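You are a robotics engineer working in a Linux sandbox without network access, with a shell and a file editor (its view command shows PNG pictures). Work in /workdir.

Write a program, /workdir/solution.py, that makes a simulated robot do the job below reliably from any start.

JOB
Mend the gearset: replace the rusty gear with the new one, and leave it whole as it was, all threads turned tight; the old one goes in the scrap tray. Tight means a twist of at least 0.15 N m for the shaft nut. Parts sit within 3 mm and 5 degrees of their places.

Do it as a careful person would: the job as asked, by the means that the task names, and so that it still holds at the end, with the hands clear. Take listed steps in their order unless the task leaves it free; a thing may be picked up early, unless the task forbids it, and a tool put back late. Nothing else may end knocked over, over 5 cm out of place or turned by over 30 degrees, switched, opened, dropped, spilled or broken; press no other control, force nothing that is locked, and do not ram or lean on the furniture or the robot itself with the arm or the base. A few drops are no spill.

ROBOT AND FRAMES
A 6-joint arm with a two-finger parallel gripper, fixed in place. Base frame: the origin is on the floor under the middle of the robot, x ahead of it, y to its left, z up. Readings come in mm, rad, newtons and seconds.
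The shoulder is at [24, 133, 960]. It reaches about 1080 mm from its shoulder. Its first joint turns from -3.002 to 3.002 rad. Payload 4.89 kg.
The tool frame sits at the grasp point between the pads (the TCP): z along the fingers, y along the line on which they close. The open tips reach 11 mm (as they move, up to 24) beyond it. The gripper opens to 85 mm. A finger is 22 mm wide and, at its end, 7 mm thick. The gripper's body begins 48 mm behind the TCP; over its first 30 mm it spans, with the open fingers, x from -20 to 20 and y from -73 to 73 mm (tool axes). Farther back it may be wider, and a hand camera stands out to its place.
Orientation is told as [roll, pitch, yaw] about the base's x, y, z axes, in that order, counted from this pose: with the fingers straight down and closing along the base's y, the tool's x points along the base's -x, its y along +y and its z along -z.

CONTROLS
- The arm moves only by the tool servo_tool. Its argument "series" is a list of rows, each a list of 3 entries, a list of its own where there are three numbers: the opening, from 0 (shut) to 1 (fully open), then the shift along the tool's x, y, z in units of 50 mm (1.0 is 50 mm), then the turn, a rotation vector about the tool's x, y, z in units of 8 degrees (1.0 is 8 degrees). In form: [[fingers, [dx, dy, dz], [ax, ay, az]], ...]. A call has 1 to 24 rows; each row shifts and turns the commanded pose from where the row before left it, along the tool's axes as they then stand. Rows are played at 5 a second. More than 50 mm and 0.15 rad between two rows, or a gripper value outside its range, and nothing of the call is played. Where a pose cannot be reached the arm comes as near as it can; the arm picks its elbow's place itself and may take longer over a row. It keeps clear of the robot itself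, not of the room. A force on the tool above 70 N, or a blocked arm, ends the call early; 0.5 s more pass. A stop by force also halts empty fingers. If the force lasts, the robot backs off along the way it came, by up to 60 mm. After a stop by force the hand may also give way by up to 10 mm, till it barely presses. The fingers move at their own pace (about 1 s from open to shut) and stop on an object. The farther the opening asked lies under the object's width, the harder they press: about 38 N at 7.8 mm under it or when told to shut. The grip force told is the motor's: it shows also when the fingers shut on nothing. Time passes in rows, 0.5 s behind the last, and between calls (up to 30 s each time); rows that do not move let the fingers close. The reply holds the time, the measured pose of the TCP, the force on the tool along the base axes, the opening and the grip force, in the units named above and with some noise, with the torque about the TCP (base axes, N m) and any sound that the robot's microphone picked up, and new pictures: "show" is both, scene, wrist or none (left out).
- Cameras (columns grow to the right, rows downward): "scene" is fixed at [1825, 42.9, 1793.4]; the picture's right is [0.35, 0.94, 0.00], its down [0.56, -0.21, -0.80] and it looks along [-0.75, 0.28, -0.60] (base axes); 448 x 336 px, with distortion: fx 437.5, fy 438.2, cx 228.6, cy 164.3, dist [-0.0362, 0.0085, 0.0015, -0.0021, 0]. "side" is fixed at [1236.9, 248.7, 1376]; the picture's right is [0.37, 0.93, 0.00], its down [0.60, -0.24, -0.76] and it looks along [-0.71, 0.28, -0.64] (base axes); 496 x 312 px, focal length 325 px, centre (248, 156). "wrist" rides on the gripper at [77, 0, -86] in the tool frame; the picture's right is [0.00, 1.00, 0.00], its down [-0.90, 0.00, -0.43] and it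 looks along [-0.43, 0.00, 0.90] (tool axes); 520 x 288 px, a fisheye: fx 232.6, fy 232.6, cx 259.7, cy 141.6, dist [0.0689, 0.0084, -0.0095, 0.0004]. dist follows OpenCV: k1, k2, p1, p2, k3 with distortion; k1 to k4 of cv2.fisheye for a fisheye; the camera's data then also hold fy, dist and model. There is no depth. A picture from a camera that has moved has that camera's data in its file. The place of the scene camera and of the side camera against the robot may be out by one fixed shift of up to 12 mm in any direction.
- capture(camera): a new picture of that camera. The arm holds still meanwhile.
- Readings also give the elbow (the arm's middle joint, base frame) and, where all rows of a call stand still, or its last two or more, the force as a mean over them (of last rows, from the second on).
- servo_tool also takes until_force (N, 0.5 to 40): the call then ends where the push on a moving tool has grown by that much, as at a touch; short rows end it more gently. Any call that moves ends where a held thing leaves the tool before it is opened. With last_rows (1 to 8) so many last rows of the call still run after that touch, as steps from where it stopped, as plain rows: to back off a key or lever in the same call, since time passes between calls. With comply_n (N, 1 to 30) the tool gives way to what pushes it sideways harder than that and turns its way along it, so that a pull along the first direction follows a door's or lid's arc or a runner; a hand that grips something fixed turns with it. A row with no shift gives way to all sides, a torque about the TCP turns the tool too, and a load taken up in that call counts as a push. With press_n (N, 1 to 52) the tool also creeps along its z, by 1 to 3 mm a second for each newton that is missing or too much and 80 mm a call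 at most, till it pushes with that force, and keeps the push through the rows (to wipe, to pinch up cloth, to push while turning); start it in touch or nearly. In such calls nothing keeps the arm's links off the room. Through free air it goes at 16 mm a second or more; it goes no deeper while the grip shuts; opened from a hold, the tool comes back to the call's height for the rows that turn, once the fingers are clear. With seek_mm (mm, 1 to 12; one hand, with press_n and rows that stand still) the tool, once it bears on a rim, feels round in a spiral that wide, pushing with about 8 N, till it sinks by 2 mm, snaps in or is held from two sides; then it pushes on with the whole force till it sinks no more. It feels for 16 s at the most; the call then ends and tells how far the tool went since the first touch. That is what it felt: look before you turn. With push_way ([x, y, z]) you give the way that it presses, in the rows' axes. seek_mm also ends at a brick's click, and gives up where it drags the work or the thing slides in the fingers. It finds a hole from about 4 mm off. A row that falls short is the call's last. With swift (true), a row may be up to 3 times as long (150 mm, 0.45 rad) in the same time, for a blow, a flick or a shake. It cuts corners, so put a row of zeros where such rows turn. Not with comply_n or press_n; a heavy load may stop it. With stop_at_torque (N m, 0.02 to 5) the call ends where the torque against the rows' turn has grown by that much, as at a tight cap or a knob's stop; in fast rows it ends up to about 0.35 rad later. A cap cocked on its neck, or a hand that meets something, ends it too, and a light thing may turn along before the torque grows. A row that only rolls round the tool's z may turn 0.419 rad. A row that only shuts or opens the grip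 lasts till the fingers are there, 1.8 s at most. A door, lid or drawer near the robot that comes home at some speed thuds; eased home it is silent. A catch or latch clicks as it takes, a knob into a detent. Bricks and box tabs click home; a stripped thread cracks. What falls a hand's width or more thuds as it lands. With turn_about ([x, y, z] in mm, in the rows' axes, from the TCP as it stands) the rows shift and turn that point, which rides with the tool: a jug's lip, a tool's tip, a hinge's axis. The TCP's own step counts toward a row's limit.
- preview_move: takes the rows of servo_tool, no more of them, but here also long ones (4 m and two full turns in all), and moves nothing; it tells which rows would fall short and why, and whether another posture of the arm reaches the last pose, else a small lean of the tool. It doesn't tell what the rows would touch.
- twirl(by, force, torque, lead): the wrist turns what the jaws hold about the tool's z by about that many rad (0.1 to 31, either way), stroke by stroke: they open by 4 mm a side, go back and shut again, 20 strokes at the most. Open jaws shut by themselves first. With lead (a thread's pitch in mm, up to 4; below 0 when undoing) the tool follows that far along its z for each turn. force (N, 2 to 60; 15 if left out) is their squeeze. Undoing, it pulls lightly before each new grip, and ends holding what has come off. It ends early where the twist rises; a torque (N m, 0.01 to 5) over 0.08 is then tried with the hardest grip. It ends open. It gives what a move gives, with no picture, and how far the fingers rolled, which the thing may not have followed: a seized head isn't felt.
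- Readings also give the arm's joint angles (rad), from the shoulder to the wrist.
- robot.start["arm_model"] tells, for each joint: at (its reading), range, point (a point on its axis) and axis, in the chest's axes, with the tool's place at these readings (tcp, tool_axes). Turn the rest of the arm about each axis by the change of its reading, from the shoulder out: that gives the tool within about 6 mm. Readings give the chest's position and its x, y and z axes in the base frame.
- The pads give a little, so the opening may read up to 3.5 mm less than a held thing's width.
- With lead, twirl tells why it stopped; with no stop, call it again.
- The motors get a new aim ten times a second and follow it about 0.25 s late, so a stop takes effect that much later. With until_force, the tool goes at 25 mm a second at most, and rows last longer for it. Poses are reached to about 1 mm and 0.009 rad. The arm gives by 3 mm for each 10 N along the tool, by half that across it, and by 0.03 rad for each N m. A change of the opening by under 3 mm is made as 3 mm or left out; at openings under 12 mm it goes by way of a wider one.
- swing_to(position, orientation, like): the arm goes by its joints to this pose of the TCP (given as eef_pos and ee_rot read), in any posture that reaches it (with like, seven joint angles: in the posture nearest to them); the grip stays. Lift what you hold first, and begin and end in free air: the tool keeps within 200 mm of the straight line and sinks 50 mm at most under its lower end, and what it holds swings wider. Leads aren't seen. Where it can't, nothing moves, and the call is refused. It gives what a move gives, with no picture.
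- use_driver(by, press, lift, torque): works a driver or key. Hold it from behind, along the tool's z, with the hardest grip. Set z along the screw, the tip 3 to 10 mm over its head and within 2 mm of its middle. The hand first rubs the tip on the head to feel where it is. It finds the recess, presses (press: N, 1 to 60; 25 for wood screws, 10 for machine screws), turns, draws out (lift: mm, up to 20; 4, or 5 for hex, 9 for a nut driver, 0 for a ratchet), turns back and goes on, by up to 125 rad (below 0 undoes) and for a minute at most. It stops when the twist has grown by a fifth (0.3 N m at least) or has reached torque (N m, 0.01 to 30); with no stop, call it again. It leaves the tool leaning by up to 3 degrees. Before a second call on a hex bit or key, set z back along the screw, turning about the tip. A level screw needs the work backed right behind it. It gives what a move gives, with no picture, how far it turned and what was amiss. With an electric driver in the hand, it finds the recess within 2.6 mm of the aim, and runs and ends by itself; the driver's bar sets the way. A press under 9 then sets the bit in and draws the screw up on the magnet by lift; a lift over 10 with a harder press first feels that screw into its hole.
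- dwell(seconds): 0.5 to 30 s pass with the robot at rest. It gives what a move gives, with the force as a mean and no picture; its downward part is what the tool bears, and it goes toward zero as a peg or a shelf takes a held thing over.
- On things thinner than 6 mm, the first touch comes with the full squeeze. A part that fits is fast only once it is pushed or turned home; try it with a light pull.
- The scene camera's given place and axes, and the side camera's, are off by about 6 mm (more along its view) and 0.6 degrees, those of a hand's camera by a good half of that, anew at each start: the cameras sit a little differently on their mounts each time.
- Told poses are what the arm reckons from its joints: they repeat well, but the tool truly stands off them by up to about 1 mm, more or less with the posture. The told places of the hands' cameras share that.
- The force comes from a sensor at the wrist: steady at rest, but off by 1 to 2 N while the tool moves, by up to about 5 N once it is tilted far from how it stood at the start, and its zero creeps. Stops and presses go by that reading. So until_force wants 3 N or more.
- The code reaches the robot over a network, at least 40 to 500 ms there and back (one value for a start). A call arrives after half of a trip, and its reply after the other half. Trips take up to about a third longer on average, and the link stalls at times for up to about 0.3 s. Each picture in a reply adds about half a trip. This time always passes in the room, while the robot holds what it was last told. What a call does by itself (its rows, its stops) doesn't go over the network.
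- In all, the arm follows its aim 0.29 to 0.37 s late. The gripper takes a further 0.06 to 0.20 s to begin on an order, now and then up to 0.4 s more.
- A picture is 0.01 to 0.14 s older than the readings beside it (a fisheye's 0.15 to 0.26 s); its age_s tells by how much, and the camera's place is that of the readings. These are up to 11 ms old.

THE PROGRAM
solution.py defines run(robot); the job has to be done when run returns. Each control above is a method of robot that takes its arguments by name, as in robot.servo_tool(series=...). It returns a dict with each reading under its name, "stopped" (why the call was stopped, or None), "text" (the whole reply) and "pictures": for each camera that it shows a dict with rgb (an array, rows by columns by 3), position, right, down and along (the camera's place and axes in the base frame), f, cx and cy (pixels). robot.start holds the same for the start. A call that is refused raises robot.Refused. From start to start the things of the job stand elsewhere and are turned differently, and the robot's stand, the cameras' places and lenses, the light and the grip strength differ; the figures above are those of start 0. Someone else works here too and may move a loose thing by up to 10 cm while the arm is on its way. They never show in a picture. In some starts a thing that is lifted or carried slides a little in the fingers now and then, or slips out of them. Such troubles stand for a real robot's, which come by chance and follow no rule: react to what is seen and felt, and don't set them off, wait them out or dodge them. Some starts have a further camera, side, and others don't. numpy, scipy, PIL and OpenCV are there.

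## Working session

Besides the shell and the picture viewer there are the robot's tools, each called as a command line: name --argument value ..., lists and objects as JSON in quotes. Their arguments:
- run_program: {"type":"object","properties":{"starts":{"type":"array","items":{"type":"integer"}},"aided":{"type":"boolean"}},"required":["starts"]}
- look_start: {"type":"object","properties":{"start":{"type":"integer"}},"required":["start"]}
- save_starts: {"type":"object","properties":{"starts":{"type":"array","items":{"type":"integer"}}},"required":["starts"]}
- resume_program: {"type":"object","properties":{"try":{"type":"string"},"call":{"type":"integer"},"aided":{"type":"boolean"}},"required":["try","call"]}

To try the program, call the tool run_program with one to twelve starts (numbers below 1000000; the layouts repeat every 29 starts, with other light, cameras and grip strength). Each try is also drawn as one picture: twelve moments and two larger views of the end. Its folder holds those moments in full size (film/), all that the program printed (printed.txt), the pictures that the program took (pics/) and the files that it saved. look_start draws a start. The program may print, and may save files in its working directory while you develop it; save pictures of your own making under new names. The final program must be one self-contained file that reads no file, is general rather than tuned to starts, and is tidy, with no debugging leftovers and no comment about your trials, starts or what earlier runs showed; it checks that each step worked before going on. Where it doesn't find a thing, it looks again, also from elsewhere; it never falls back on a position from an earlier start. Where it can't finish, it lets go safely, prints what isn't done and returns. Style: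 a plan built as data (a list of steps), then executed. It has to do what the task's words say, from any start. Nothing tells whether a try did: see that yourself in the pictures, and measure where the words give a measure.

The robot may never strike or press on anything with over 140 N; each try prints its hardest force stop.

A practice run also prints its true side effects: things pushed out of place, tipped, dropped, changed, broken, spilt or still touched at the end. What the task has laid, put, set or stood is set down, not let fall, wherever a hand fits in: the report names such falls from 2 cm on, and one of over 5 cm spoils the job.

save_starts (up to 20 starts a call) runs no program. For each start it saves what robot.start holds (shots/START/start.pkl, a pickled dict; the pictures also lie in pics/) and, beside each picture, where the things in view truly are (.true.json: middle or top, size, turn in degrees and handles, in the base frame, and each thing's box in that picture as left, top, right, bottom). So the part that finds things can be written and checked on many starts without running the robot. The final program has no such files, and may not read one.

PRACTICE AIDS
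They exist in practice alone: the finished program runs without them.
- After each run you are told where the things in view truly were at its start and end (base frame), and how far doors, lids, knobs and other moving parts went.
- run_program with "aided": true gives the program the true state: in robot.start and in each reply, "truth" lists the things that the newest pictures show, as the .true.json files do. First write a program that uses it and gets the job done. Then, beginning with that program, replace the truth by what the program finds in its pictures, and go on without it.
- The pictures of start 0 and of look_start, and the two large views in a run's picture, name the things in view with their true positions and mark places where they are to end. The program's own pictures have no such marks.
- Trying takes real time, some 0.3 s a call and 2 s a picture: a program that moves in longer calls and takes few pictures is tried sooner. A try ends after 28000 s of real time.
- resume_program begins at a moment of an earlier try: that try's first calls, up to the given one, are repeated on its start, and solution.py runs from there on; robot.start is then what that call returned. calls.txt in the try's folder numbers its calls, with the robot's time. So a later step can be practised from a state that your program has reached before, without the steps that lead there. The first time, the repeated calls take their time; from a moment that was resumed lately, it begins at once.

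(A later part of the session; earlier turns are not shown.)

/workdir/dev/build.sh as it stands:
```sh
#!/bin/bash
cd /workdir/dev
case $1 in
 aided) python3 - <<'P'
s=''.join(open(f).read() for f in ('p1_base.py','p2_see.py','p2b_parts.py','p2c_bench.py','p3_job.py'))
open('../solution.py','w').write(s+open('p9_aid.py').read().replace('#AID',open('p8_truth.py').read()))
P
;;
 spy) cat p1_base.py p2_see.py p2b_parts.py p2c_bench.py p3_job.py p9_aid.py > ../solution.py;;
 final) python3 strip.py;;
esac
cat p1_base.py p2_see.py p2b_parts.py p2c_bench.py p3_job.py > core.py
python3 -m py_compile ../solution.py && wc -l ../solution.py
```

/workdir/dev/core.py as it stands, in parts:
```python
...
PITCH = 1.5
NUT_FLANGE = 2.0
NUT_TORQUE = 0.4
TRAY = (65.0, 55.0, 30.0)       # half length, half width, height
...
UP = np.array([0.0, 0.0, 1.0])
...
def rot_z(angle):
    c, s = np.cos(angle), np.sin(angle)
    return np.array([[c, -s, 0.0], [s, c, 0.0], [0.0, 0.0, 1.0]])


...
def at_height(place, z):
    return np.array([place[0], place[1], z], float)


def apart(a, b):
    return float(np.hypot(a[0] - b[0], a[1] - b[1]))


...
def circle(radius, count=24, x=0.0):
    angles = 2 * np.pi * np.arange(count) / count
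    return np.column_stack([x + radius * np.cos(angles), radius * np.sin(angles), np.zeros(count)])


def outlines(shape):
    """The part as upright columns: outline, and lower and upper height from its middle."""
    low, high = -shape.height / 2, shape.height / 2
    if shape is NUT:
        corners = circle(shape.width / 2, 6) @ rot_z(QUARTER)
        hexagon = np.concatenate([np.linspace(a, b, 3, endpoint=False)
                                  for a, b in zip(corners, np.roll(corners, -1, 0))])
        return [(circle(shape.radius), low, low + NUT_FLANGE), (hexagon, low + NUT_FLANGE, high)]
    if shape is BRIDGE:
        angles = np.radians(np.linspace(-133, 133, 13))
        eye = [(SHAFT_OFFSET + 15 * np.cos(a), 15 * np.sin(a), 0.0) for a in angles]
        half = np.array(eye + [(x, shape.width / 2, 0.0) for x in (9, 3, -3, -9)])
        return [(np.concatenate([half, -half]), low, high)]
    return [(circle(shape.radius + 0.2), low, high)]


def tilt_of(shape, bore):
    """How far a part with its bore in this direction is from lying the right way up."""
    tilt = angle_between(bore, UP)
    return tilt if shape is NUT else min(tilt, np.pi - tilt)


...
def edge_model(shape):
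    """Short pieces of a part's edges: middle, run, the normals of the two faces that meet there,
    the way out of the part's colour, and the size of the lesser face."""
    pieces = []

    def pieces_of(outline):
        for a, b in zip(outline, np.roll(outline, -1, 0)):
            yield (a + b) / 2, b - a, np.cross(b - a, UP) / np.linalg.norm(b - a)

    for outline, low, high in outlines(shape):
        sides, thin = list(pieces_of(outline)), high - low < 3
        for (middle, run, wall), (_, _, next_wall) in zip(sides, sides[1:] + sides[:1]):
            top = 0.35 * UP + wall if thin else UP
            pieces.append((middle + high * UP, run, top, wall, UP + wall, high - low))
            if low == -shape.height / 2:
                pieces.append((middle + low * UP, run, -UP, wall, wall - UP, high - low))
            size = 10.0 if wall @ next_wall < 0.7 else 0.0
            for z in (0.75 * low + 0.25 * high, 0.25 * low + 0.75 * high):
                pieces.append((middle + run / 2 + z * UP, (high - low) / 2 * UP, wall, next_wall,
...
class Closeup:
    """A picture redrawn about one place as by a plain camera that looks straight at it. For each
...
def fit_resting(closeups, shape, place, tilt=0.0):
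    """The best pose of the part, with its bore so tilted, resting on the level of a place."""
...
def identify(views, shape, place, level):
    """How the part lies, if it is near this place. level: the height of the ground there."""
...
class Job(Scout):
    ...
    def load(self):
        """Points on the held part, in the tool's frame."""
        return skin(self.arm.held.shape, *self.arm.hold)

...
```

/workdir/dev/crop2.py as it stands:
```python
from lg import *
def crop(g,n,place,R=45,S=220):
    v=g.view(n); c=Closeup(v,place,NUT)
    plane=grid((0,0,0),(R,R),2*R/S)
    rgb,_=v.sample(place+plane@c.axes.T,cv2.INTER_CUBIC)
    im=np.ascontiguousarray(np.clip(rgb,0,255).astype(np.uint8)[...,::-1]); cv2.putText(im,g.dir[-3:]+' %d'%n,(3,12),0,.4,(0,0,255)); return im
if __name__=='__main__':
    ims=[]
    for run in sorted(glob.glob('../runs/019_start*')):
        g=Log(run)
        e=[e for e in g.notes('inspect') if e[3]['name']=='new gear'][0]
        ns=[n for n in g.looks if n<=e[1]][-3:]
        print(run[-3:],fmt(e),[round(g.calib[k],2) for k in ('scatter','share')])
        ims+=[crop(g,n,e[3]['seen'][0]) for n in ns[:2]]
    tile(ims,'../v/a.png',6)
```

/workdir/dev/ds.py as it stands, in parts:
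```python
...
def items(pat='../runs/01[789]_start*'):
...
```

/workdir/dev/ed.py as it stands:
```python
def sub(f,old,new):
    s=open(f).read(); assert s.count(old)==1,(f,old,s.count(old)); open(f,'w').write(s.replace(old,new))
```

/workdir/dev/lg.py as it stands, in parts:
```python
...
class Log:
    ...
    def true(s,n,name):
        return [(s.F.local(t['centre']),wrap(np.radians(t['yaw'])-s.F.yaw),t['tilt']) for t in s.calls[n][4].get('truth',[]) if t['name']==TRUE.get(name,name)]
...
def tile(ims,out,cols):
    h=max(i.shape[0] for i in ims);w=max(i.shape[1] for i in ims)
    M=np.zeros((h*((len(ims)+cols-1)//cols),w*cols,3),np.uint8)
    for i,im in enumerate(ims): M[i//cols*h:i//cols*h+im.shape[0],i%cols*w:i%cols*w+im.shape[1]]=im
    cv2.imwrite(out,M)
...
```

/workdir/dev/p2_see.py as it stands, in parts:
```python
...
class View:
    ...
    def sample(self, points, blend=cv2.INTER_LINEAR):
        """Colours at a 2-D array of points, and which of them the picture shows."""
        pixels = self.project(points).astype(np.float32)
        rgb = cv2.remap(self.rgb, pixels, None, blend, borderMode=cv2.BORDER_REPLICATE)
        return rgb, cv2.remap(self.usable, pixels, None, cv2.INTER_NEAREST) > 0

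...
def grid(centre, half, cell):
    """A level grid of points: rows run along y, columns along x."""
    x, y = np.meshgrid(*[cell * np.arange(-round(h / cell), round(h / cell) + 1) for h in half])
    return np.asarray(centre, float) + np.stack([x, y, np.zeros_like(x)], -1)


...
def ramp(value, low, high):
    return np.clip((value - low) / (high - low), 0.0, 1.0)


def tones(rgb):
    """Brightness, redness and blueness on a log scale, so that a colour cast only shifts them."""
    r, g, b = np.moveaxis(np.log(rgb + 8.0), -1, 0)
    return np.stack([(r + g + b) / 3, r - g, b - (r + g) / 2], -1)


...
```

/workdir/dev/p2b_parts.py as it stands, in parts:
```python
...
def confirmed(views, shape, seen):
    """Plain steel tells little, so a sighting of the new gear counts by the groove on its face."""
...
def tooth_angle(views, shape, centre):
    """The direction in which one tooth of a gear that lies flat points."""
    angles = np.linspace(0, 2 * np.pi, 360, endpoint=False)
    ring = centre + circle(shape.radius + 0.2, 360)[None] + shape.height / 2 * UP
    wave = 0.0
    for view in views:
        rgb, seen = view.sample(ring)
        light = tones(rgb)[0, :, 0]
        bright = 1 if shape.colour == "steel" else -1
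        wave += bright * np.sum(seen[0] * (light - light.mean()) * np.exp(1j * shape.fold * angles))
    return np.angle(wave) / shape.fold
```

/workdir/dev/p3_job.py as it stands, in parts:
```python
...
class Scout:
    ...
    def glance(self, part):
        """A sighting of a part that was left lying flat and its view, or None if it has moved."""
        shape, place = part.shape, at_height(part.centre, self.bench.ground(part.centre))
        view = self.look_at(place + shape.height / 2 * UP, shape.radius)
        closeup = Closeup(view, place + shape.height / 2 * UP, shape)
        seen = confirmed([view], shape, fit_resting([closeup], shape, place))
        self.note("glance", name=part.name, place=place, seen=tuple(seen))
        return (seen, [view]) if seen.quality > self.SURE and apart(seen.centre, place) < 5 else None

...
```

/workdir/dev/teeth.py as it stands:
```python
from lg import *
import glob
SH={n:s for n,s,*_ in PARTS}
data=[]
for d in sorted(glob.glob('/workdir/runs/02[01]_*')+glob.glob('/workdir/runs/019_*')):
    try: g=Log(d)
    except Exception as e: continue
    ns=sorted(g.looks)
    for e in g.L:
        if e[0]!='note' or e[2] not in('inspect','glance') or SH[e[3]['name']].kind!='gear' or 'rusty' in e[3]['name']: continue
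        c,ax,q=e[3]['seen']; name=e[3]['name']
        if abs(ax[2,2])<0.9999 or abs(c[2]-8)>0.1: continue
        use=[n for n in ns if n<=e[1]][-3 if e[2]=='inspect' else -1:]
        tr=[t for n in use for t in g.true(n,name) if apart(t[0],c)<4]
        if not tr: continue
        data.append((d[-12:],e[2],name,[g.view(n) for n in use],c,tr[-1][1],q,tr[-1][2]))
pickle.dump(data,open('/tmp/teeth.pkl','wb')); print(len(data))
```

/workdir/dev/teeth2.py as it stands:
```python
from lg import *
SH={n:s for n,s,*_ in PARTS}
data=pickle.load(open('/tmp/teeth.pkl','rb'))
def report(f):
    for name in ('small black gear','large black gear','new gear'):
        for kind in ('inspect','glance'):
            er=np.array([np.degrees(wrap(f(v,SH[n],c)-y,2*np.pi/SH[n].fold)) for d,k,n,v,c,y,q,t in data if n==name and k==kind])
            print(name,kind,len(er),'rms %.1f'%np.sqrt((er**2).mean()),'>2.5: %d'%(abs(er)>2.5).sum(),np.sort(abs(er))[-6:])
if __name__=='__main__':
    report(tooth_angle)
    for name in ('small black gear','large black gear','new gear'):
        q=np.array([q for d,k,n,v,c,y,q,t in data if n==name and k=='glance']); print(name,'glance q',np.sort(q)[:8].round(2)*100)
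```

```bash
cd /workdir/dev && cat > teeth3.py <<'P'
from teeth2 import *
def make(dr,far,first=False,clip=None):
    def f(views,shape,centre):
        angles = np.linspace(0, 2 * np.pi, 360, endpoint=False)
        out=circle(1.0,360)
        ring = centre + (shape.radius+dr)*out[None] + shape.height / 2 * UP
        wave=0
        for view in views[:1] if first else views:
            rgb, seen = view.sample(ring)
            light = tones(rgb)[0, :, 0]
            light = light-ndimage.uniform_filter1d(light,int(round(360/shape.fold)),mode='wrap')
            ray=ring[0]-view.place; ray/=np.linalg.norm(ray,axis=1)[:,None]
            w=ramp((ray*out).sum(1),*far) if far else 1
            bright = 1 if shape.colour == "steel" else -1
            wave += bright*np.sum(w*seen[0]*light*np.exp(1j*shape.fold*angles))
        return np.angle(wave)/shape.fold
    return f
for a in [(0.2,None,True),(0.2,(0,0.1)),(-0.5,(0,0.1)),(-1,(0,0.1)),(-1,(0.05,0.2)),(-1,(-0.1,0.0))]:
    print(a); report(make(*a))
P
python3 teeth3.py
```

```text
(0.2, None, True)
small black gear inspect 13 rms 2.0 >2.5: 3 [2.  2.1 2.1 2.9 3.  4.3]
small black gear glance 57 rms 1.7 >2.5: 7 [2.7 2.8 3.1 3.2 3.3 3.9]
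large black gear inspect 11 rms 0.6 >2.5: 0 [0.4 0.6 0.7 1.  1.1 1.1]
large black gear glance 61 rms 0.7 >2.5: 1 [1.1 1.2 1.3 1.6 1.9 2.9]
new gear inspect 48 rms 1.3 >2.5: 5 [2.3 2.6 2.7 2.7 3.1 3.7]
new gear glance 31 rms 1.6 >2.5: 2 [0.9 1.  1.1 1.7 6.1 6.2]
(0.2, (0, 0.1))
small black gear inspect 13 rms 1.5 >2.5: 2 [0.6 0.8 1.1 1.7 3.2 3.6]
small black gear glance 57 rms 2.0 >2.5: 15 [2.9 3.1 3.2 3.4 3.5 3.6]
large black gear inspect 11 rms 0.7 >2.5: 0 [0.4 0.4 0.5 0.7 0.8 1.6]
large black gear glance 61 rms 0.9 >2.5: 1 [1.4 1.5 1.5 1.9 2.  2.9]
new gear inspect 48 rms 1.8 >2.5: 7 [2.8 2.8 3.9 4.5 5.  5.7]
new gear glance 31 rms 1.8 >2.5: 3 [1.  1.3 1.4 4.5 6.1 6.2]
(-0.5, (0, 0.1))
small black gear inspect 13 rms 1.6 >2.5: 2 [0.3 0.6 0.7 0.8 3.8 4.4]
small black gear glance 57 rms 2.5 >2.5: 28 [3.5 3.5 3.5 3.6 3.8 4. ]
large black gear inspect 11 rms 0.5 >2.5: 0 [0.4 0.4 0.6 0.6 0.7 1.2]
large black gear glance 61 rms 1.1 >2.5: 2 [1.5 1.7 1.8 2.  3.2 3.9]
new gear inspect 48 rms 1.8 >2.5: 9 [3.3 3.6 3.6 3.8 4.3 6.2]
new gear glance 31 rms 1.2 >2.5: 1 [0.8 1.  1.2 1.3 1.6 6.2]
(-1, (0, 0.1))
small black gear inspect 13 rms 2.0 >2.5: 2 [0.5 0.6 0.8 1.3 3.5 6.2]
small black gear glance 57 rms 2.4 >2.5: 24 [3.1 3.1 3.3 3.3 3.4 3.4]
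large black gear inspect 11 rms 0.5 >2.5: 0 [0.4 0.4 0.4 0.6 0.7 1. ]
large black gear glance 61 rms 1.1 >2.5: 2 [1.7 1.8 1.8 1.8 2.9 3.1]
new gear inspect 48 rms 2.0 >2.5: 9 [3.4 4.3 4.6 4.8 5.1 5.9]
new gear glance 31 rms 0.6 >2.5: 0 [0.8 0.9 1.  1.1 1.2 1.8]
(-1, (0.05, 0.2))
small black gear inspect 13 rms 2.2 >2.5: 2 [0.7 0.8 1.  1.5 5.4 5.4]
small black gear glance 57 rms 3.5 >2.5: 51 [4.5 4.5 4.6 4.6 4.7 6.2]
large black gear inspect 11 rms 0.5 >2.5: 0 [0.4 0.4 0.5 0.5 0.6 1.1]
large black gear glance 61 rms 1.7 >2.5: 5 [2.4 2.5 2.6 3.  3.3 3.4]
new gear inspect 48 rms 2.9 >2.5: 17 [5.  5.4 5.5 5.5 5.9 6. ]
new gear glance 31 rms 1.9 >2.5: 4 [1.6 2.  2.9 4.1 5.6 6.2]
(-1, (-0.1, 0.0))
small black gear inspect 13 rms 1.9 >2.5: 1 [0.6 0.7 1.3 1.4 1.9 6. ]
small black gear glance 57 rms 1.4 >2.5: 3 [2.1 2.4 2.4 2.5 3.  3. ]
large black gear inspect 11 rms 0.5 >2.5: 0 [0.4 0.4 0.7 0.7 0.7 0.9]
large black gear glance 61 rms 0.9 >2.5: 2 [1.3 1.6 1.6 1.7 2.6 3. ]
new gear inspect 48 rms 1.6 >2.5: 6 [2.5 2.6 2.9 3.5 5.2 5.9]
new gear glance 31 rms 0.4 >2.5: 0 [0.6 0.6 0.7 0.8 0.8 1.1]
```

```bash
cd /workdir/dev && cat > teeth4.py <<'P'
from teeth2 import *
for name in ('small black gear','large black gear','new gear'):
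  for dr in (0.2,-1):
    S=0;C=0
    for d,k,n,v,c,y,q,t in data:
        if n!=name or k!='glance': continue
        sh=SH[n]; ring=c+circle(sh.radius+dr,360)[None]+8*UP
        l=tones(v[0].sample(ring)[0])[0,:,0]; F=np.fft.fft(l-l.mean()); S=S+abs(F); C=C+F*np.exp(1j*np.arange(360)*y)
    print(name,dr,[(k,round(S[k]),round(abs(C[k])),round(np.degrees(np.angle(C[k])))) for k in range(18,33) if S[k]>0.3*S[18:33].max()])
ims=[]
for d,k,n,v,c,y,q,t in data:
    if n=='small black gear' and k=='glance' and len(ims)<4:
        p=grid(c+8*UP,(28,28),0.2); p=c+(p-c)@rot_z(y).T
        ims.append(np.clip(v[0].sample(p,cv2.INTER_CUBIC)[0][...,::-1]*1.3,0,255).astype(np.uint8))
tile(ims,'../v/a.png',4)
P
python3 teeth4.py
```

```text
small black gear 0.2 [(21, 1053, 815, 39), (22, 695, 582, 172), (23, 1685, 1325, 145), (24, 700, 393, 113)]
small black gear -1 [(20, 888, 91, -54), (21, 1452, 1161, 41), (22, 604, 525, 176), (23, 531, 448, 138)]
large black gear 0.2 [(27, 853, 506, 91), (28, 1629, 1579, 173), (29, 1641, 1252, 114), (30, 597, 378, 33)]
large black gear -1 [(26, 703, 474, 21), (27, 1423, 1003, 84), (28, 1176, 1115, 171), (29, 604, 476, 137)]
new gear 0.2 [(27, 137, 56, 103), (28, 309, 57, -151), (29, 436, 418, -1), (30, 331, 51, 115), (31, 139, 48, -98)]
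new gear -1 [(28, 120, 31, 164), (29, 274, 269, -2), (30, 139, 18, 153)]
```

View /workdir/v/a.png

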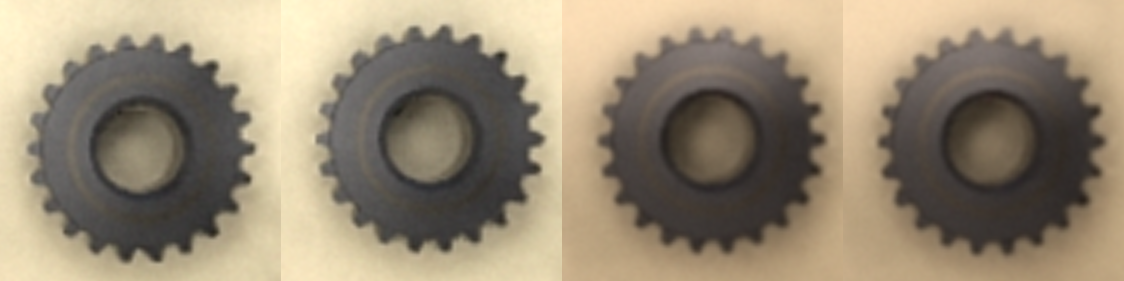

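```bash
cd /workdir/dev && sed -i 's/tr\[-1\]\[1\],q,tr\[-1\]\[2\])/tr[-1][1],q,tr[-1][0])/' teeth.py && python3 teeth.py && cat > teeth5.py <<'P'
from teeth2 import *
for name in ('small black gear','large black gear','new gear'):
  for kind in ('glance','inspect'):
    E=[]
    for d,k,n,v,c,y,q,t in data:
        if n!=name or k!=kind: continue
        w=at_height(v[0].place-c,0); s=np.linalg.norm(w)/(v[0].place-c)[2]; w/=np.linalg.norm(w)
        e=c-t; E.append([e@w,e@np.cross(UP,w),e[2],s,(v[0].place-c)[2]])
    E=np.array(E); print(name,kind,'mean',(E.mean(0)*100).round(),'sd',(E.std(0)*100).round())
ims=[]
for nm in ('small black gear','large black gear'):
  for d,k,n,v,c,y,q,t in [x for x in data if x[2]==nm and x[1]=='inspect'][:2]:
    for view in v[1:]:
        cl=Closeup(view,c,SH[n]); p=c+grid((0,0,0),(36,36),0.26)@cl.axes.T
        ims.append(np.clip(view.sample(p,cv2.INTER_CUBIC)[0][...,::-1]*1.4,0,255).astype(np.uint8))
tile(ims,'../v/a.png',4)
P
python3 teeth5.py
```

```text
221
small black gear glance mean [  105.    42.   -36.    12. 15583.] sd [ 91.  83.  31.   2. 365.]
small black gear inspect mean [  -26.    41.   -88.    11. 15829.] sd [ 93.  96. 133.   1. 259.]
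large black gear glance mean [   25.    45.   -36.    12. 16924.] sd [ 76.  87.  30.   1. 367.]
large black gear inspect mean [  -77.     6.   -42.    12. 17036.] sd [ 49.  79.  26.   2. 243.]
new gear glance mean [  -33.    -9.   -36.    12. 17061.] sd [ 57.  54.  30.   1. 391.]
new gear inspect mean [  -49.   -24.   -32.    12. 17186.] sd [ 90.  64.  26.   2. 683.]
```

View /workdir/v/a.png

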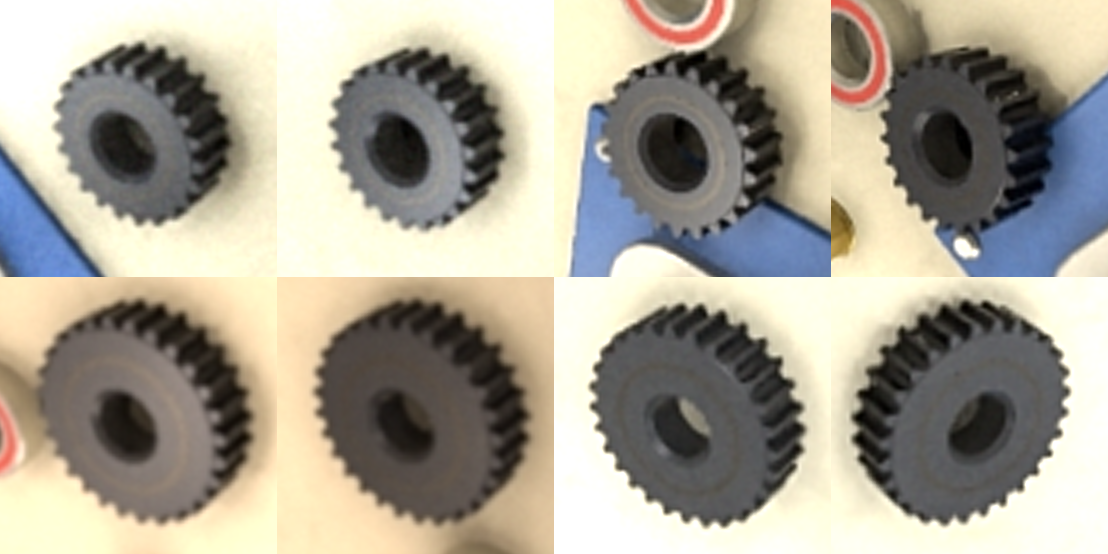

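```bash
cd /workdir/dev && cat > teeth6.py <<'P'
from teeth2 import *
import core
o=core.outlines
data=[x for x in data]
CL=[[Closeup(view,c,SH[n]) for view in v] for d,k,n,v,c,y,q,t in data]
for dr in (0.2,-0.3,-0.8,-1.3,-1.8):
    core.outlines=lambda s:[(circle(s.radius+dr),-8,8)]
    core.edge_model.cache_clear()
    out=[]
    for name in ('small black gear','large black gear','new gear'):
      for kind in ('glance','inspect'):
        E=[];Q=[]
        for (d,k,n,v,c,y,q,t),cl in zip(data,CL):
            if n!=name or k!=kind: continue
            s=core.fit_resting(cl,SH[n],at_height(t+[1,-1,0],0)); E.append(apart(s.centre,t)); Q.append(s.quality)
        E=np.array(E); out.append('%s %s rms%.2f max%.1f q%.2f'%(name[:5],kind[0],np.sqrt((E**2).mean()),E.max(),np.mean(Q)))
    print(dr,' | '.join(out))
P
python3 teeth6.py
```

```text
bash:  8007 Killed                     python3 teeth6.py
```

```bash
cd /workdir/dev && cat > teeth6.py <<'P'
from teeth2 import *
import core,collections
R=collections.defaultdict(list)
drs=(0.2,-0.3,-0.8,-1.3,-1.8)
for d,k,n,v,c,y,q,t in data:
    cl=[Closeup(view,c,SH[n]) for view in v]
    for dr in drs:
        core.outlines=lambda s:[(circle(s.radius+dr),-8,8)]
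        core.edge_model.cache_clear()
        s=core.fit_resting(cl,SH[n],at_height(t+[1,-1,0],0)); R[dr,n,k].append((apart(s.centre,t),s.quality))
for dr in drs:
    out=[]
    for name in ('small black gear','large black gear','new gear'):
      for kind in ('glance','inspect'):
        E,Q=np.array(R[dr,name,kind]).T; out.append('%s %s rms%.2f max%.1f q%.2f'%(name[:5],kind[0],np.sqrt((E**2).mean()),E.max(),np.mean(Q)))
    print(dr,' | '.join(out))
P
python3 teeth6.py
```

```text
0.2 small g rms1.67 max3.0 q0.38 | small i rms1.41 max2.9 q0.31 | large g rms1.27 max2.6 q0.32 | large i rms1.19 max1.8 q0.30 | new g g rms0.88 max1.4 q0.32 | new g i rms1.26 max2.6 q0.28
-0.3 small g rms1.57 max2.9 q0.38 | small i rms1.74 max3.1 q0.30 | large g rms0.93 max2.0 q0.33 | large i rms1.36 max1.8 q0.30 | new g g rms0.86 max1.5 q0.33 | new g i rms1.26 max2.7 q0.28
-0.8 small g rms0.92 max2.5 q0.34 | small i rms1.94 max3.3 q0.28 | large g rms0.75 max1.6 q0.34 | large i rms1.35 max2.0 q0.29 | new g g rms0.88 max1.5 q0.35 | new g i rms1.02 max2.9 q0.28
-1.3 small g rms0.78 max1.6 q0.31 | small i rms1.50 max3.5 q0.26 | large g rms0.81 max1.6 q0.31 | large i rms1.42 max2.4 q0.28 | new g g rms0.86 max1.6 q0.37 | new g i rms0.94 max3.2 q0.29
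-1.8 small g rms1.09 max2.6 q0.26 | small i rms1.68 max3.6 q0.23 | large g rms1.92 max4.4 q0.27 | large i rms1.73 max3.6 q0.25 | new g g rms0.83 max1.4 q0.36 | new g i rms0.92 max3.2 q0.28
```

```bash
cd /workdir/dev && cat ds.py ds2.py | head -70; ls -la /tmp/*.pkl *.pkl 2>/dev/null
```

```text
from lg import *
SH={n:s for n,s,*_ in PARTS}
def items(pat='../runs/01[789]_start*'):
    for run in sorted(glob.glob(pat)):
        g=Log(run)
        for e in g.L:
            if e[0]=='note' and e[2] in('inspect','glance'):
                ns=[n for n in g.looks if n<=e[1]][-(3 if e[2]=='inspect' else 1):]
                c,ax,q=e[3]['seen']; name=e[3]['name']
                tr=[t for n in ns for t in g.true(n,name)]
                d=min([np.linalg.norm(t[0]-c) for t in tr]+[999])
                yield g,e,ns,name,c,ax,q,d
def ring_share(views,shape,centre,axes):
    mid=np.mean(shape.band); hits=[];
    for view in views:
        toward=(view.place-centre)/np.linalg.norm(view.place-centre)@axes[:,2]
        rings=np.array([circle(mid+by,48) for by in(-2.8,-.6,0,.6,2.8)])+np.sign(toward)*shape.height/2*UP
        rgb,seen=view.sample(centre+rings@axes.T); l=tones(rgb)[...,0]
        hits.append((np.mean((np.minimum(l[0],l[4])-l[1:4].min(0)>0.05)&seen.all(0)),abs(toward)))
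    return hits
if __name__=='__main__':
    from collections import defaultdict
    Q=defaultdict(list)
    for g,e,ns,name,c,ax,q,d in items():
        sh=SH[name]; Q[(sh.colour,sh.kind,e[2],d<5)].append(q)
        if name=='new gear' and (d>5 or q<.27 or abs(ax[2,2])<.99):
            h=ring_share([g.view(n) for n in ns],sh,c,ax)
            if d<5 or max(x[0] for x in h)>.3: print(g.dir[-3:],e[1],e[2][0],'d%.0f q%.2f tilt%.0f low%.0f'%(d,q,np.degrees(np.arccos(ax[2,2])),skin(sh,c,ax)[:,2].min()),['%.2f/%.1f'%x for x in h])
    for k in sorted(Q): v=np.sort(Q[k]); print(k,len(v),np.round(v[:4]*100),np.round(v[-4:]*100))
from ds import *
ims=[]
from crop2 import crop
for g,e,ns,name,c,ax,q,d in items():
    sh=SH[name]
    if d>=5 and q>.14 and (name!='new gear' or q>.26):
        tr=[t for n in ns for t in g.true(n,name)]
        print(g.dir[-3:],e[1],name,'d%.0f q%.2f tilt%.0f low%.0f'%(d,q,np.degrees(angle_between(ax[:,2],UP)),skin(sh,c,ax)[:,2].min()),c,min(tr,key=lambda t:np.linalg.norm(t[0]-c))[::2] if tr else None)
        ims.append(crop(g,ns[0],c,S=150))
tile(ims,'../v/a.png',9)
-rw-r--r-- 1 agent agent 874991494 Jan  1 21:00 /tmp/teeth.pkl
-rw-r--r-- 1 agent agent    294672 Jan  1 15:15 /tmp/tones.pkl
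```

```bash
cd /workdir/dev && mkdir -p old/c5 && cp p*.py ../solution.py old/c5/ && cp core.py core_old.py && python3 - <<'P'
from ed import sub
sub('p2b_parts.py','''def outlines(shape):
    """The part as upright columns: outline, and lower and upper height from its middle."""
''','''def outlines(shape, inset=0.0):
    """The part as upright columns: outline, and lower and upper height from its middle."""
''')
sub('p2b_parts.py','''    return [(circle(shape.radius + 0.2), low, high)]
''','''    return [(circle(shape.radius + 0.2 - inset), low, high)]
''')
sub('p2b_parts.py','''    for outline, low, high in outlines(shape):
        sides, thin''','''    for outline, low, high in outlines(shape, TOOTH_INSET if shape.kind == "gear" else 0.0):
        sides, thin''')
sub('p1_base.py','''NUT_FLANGE = 2.0
''','''TOOTH_INSET = 1.1               # a toothed rim looks like a circle this far inside the tips
NUT_FLANGE = 2.0
''')
P
./build.sh final; cat > ds3.py <<'P'
import sys
from ds import *
import core,core_old,collections
R=collections.defaultdict(list)
for g,e,ns,name,c,ax,q,d in items(sys.argv[1]):
    sh=SH[name]
    if sh.kind!='gear' or e[2]!='inspect': continue
    if d>5 and len(R[sh.colour,False])>=25: continue
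    views=[g.view(n) for n in ns]; place=e[3]['place']; tr=[t for n in ns for t in g.true(n,name)]
    lvl=4.0 if name=='rusty gear' and abs(c[2]-12)<1 else 0.0
    row=[]
    for m in (core_old,core):
        s=m.identify(views,{n:s for n,s,*_ in m.PARTS}[name],place,lvl)
        row+= [min([apart(t[0],s.centre) for t in tr]+[999]),s.quality]
    R[sh.colour,d<=5].append(row+[np.degrees(tilt_of(sh,ax[:,2]))])
pickle.dump(dict(R),open(sys.argv[2],'wb'))
P
export OMP_NUM_THREADS=1 OPENBLAS_NUM_THREADS=1; (timeout 560 python3 ds3.py '../runs/021_start12[1-5]' /tmp/r1.pkl & timeout 560 python3 ds3.py '../runs/021_start1[23][06-9]' /tmp/r2.pkl; wait); cat > ds4.py <<'P'
import pickle,numpy as np,collections
np.set_printoptions(precision=2,suppress=True,linewidth=200)
R=collections.defaultdict(list)
for f in('/tmp/r1.pkl','/tmp/r2.pkl'):
    for k,v in pickle.load(open(f,'rb')).items(): R[k]+=v
for k in sorted(R):
    A=np.array(R[k])
    if not len(A): continue
    if k[1]: print(k,len(A),'err rms',np.sqrt((A[:,[0,2]]**2).mean(0)),'max',A[:,[0,2]].max(0),'q low',np.sort(A[:,1])[:5],np.sort(A[:,3])[:5],'tilted',(A[:,4]>5).sum())
    else:
        A=A[A[:,0]>8]; print(k,len(A),'q high',np.sort(A[:,1])[-5:],np.sort(A[:,3])[-5:])
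P
python3 ds4.py
```

```text
1768 ../solution.py
('black', False) 4 q high [0.29 0.3  0.33 0.34] [0.26 0.26 0.29 0.3 ]
('black', np.True_) 17 err rms [1.43 1.37] max [2.77 2.51] q low [0.26 0.27 0.27 0.29 0.29] [0.23 0.23 0.27 0.28 0.28] tilted 1
('rust', False) 4 q high [0.02 0.03 0.03 0.04] [0.02 0.02 0.02 0.06]
('rust', np.True_) 3 err rms [0.67 0.83] max [0.92 1.18] q low [0.31 0.33 0.34] [0.31 0.33 0.36] tilted 2
('steel', np.True_) 12 err rms [1.06 0.89] max [2.06 1.46] q low [0.38 0.4  0.43 0.44 0.45] [0.37 0.39 0.45 0.46 0.46] tilted 0
```

```bash
cd /workdir/dev && cp old/c5/p2b_parts.py . && python3 - <<'P'
from ed import sub
sub('p1_base.py','''TOOTH_INSET = 1.1               # a toothed rim looks like a circle this far inside the tips
''','''TOOTH_INSET = 1.2               # from above, a toothed rim looks like a circle this far within the tips
''')
sub('p3_job.py','''        seen = confirmed([view], shape, fit_resting([closeup], shape, place))
''','''        looks = shape._replace(radius=shape.radius - TOOTH_INSET) if shape.kind == "gear" else shape
        seen = confirmed([view], shape, fit_resting([closeup], looks, place))
''')
sub('p2b_parts.py','''    """The direction in which one tooth of a gear that lies flat points."""
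    angles = np.linspace(0, 2 * np.pi, 360, endpoint=False)
    ring = centre + circle(shape.radius + 0.2, 360)[None] + shape.height / 2 * UP
    wave = 0.0
    for view in views:
        rgb, seen = view.sample(ring)
        light = tones(rgb)[0, :, 0]
        bright = 1 if shape.colour == "steel" else -1
        wave += bright * np.sum(seen[0] * (light - light.mean()) * np.exp(1j * shape.fold * angles))
    return np.angle(wave) / shape.fold
''','''    """The direction in which one tooth of a gear that lies flat points. Steel teeth are lighter
    than their gaps; dark teeth are told on the far side, where they stand against the bench."""
    outward = circle(1.0, 360)
    ring = centre + shape.radius * outward + shape.height / 2 * UP
    phases = np.exp(1j * shape.fold * np.arctan2(outward[:, 1], outward[:, 0]))
    wave = 0.0
    for view in views:
        (rgb,), (seen,) = view.sample(ring[None])
        light = tones(rgb)[:, 0]
        ripple = light - ndimage.uniform_filter1d(light, round(360 / shape.fold), mode="wrap")
        far_side = ((ring - view.place) * outward).sum(1) > 0
        wave += np.sum(seen * phases * (ripple if shape.colour == "steel" else -ripple * far_side))
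    return np.angle(wave) / shape.fold
''')
P
./build.sh final; python3 lint.py; cat > teeth7.py <<'P'
from teeth2 import *
import collections
report(tooth_angle)
R=collections.defaultdict(list)
for d,k,n,v,c,y,q,t in data:
    if k!='glance': continue
    sh=SH[n]; cl=[Closeup(view,c,sh) for view in v]
    s=confirmed(v,sh,fit_resting(cl,sh._replace(radius=sh.radius-TOOTH_INSET),at_height(t+[1,-1,0],0))); R[n].append((apart(s.centre,t),s.quality))
for n in R:
    E,Q=np.array(R[n]).T; print(n,'rms%.2f max%.1f qmin%.2f'%(np.sqrt((E**2).mean()),E.max(),Q.min()))
P
python3 teeth7.py
```

```text
1772 ../solution.py
small black gear inspect 13 rms 1.4 >2.5: 3 [0.6 0.8 1.  2.7 2.7 2.9]
small black gear glance 57 rms 1.9 >2.5: 10 [2.9 3.1 3.2 3.5 3.7 4.1]
large black gear inspect 11 rms 0.6 >2.5: 0 [0.4 0.4 0.5 0.7 0.7 1.3]
large black gear glance 61 rms 0.9 >2.5: 2 [1.1 1.3 1.4 2.  2.5 3.6]
new gear inspect 48 rms 0.9 >2.5: 1 [1.3 1.3 1.6 1.7 1.7 4.6]
new gear glance 31 rms 1.5 >2.5: 2 [0.8 1.  1.1 1.3 5.  6.2]
small black gear rms0.81 max1.9 qmin0.31
large black gear rms0.76 max1.6 qmin0.31
new gear rms0.89 max1.5 qmin0.42
```

```bash
cd /workdir/dev && cat > miss.py <<'P'
# show wrist pictures before and after the first missed grip of a clean run
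import sys,glob,re,cv2,numpy as np
for run in sys.argv[1:]:
    d=glob.glob(f'/workdir/runs/*start{run}')[-1]
    calls=[l.split() for l in open(d+'/calls.txt')]
    s=''.join({'capture':'C','preview_move':'p','servo_tool':'s','twirl':'T'}[c[3]] for c in calls)
    print(run,re.sub('s+',lambda m:str(len(m.group())),s))
P
python3 miss.py 146 141; ls /workdir/runs/023_start146/pics | tail -4
```

```text
146 3CCp1Cp1Cp1Cp2Cp1Cp1C5p2Cp1Cp2Cp1Cp1Cp2Cp2Cp2Cp3Cp3C5TTTp7p1Cp3C6TTTp7p1Cp3C5p7p1Cp3C6p16p1Cp2C5p16p1Cp2C5p9p1Cp3C5p7p1Cp2C5p8p1Cp3C5p9p1Cp1Cp3Cp20p1Cp18p1Cp18p2Cp6p1Cp2Cp1Cp2Cp1Cp2Cp2Cp19p2Cp24p2Cp25p1Cp19p1Cp11TTT6p1Cp11TTT8T8T6p1Cp1Cp2C
141 2CCp1Cp1Cp1Cp1Cp1Cp1C6p2Cp1Cp1Cp1Cp1Cp1Cp1Cp2Cp2Cp2C5TTTp7p1Cp3C6TTTp7p1Cp2C6p7p1Cp2C5p15p1Cp2C6p16p1Cp3C5p8p1Cp2C5p9p2Cp2C5p9p1Cp2C5p9p2Cp1Cp3Cp21p2Cp8p1Cp2Cp1Cp1Cp1Cp2Cp2Cp20p1Cp20p2Cp19p1Cp24p1Cp24p1Cp18p1Cp11TTT6p1Cp11TTT8T8T6p1Cp1Cp2C
609_wrist.json
609_wrist.png
613_wrist.json
613_wrist.png
```

```bash
cd /workdir/dev && cat > miss2.py <<'P'
import sys,glob,re,cv2,json,numpy as np
from lg import tile
ims=[]
for run in sys.argv[1:]:
    d=glob.glob(f'/workdir/runs/*start{run}')[-1]
    calls=[l.split() for l in open(d+'/calls.txt')]
    s=''.join({'capture':'C','preview_move':'p','servo_tool':'s','twirl':'T'}[c[3]] for c in calls)
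    last=[m.start() for m in re.finditer('TTT',s)][1]
    m=[m for m in re.finditer('Cp+s{6,8}p+s{1,3}Cp+s{1,3}C',s) if m.start()>last+100][0]
    ns=[m.start()+i+1 for i,c in enumerate(m.group()) if c=='C']
    for n in ns[:2]:
        im=cv2.imread(f'{d}/pics/{n:03d}_wrist.png'); j=json.load(open(f'{d}/pics/{n:03d}_wrist.json'))
        print(run,n,j['position']); cv2.putText(im,f'{run} #{n}',(3,14),0,.5,(0,255,255)); ims.append(cv2.resize(im,None,fx=.62,fy=.62,interpolation=cv2.INTER_AREA))
tile(ims,'../v/a.png',4)
P
python3 miss2.py 146 141 142 148 138 149
```

```text
[ WARN:0@0.281] global loadsave.cpp:275 findDecoder imread_('/workdir/runs/023_start146/pics/357_wrist.png'): can't open/read file: check file path/integrity
Traceback (most recent call last):
  File "/workdir/dev/miss2.py", line 12, in <module>
    im=cv2.imread(f'{d}/pics/{n:03d}_wrist.png'); j=json.load(open(f'{d}/pics/{n:03d}_wrist.json'))
                                                              ~~~~^^^^^^^^^^^^^^^^^^^^^^^^^^^^^^^^
FileNotFoundError: [Errno 2] No such file or directory: '/workdir/runs/023_start146/pics/357_wrist.json'
```

View /workdir/v/a.png

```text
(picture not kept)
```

```bash
cd /workdir/dev && python3 - <<'P'
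from ed import sub
sub('miss2.py','''        im=cv2.imread(f'{d}/pics/{n:03d}_wrist.png'); j=json.load(open(f'{d}/pics/{n:03d}_wrist.json'))
''','''        f=sorted(glob.glob(d+'/pics/*_wrist.png'))[::-1][s[n:].count('C')]
        im=cv2.imread(f); j=json.load(open(f[:-3]+'json'))
''')
P
python3 miss2.py 146 141 142 148 138 149
```

```text
146 357 [678.5, 310.2, 885.7]
146 367 [682.1, 300.2, 884.3]
141 309 [190.2, 420.0, 881.4]
141 321 [193.8, 410.7, 881.1]
142 331 [473.4, -257.8, 898.5]
142 344 [490.5, -268.4, 898.2]
148 453 [279.7, 427.1, 919.6]
148 465 [279.7, 426.8, 920.1]
138 367 [186.7, 510.0, 874.1]
138 380 [185.9, 510.4, 873.8]Traceback (most recent call last):
  File "/workdir/dev/miss2.py", line 9, in <module>
    m=[m for m in re.finditer('Cp+s{6,8}p+s{1,3}Cp+s{1,3}C',s) if m.start()>last+100][0]
      ~~~~~~~~~~~~~~~~~~~~~~~~~~~~~~~~~~~~~~~~~~~~~~~~~~~~~~~~~~~~~~~~~~~~~~~~~~~~~~~^^^
IndexError: list index out of range
```

```bash
cd /workdir/dev && python3 miss2.py 146 141 142 148 138 >/dev/null && echo ok
```

```text
ok
```

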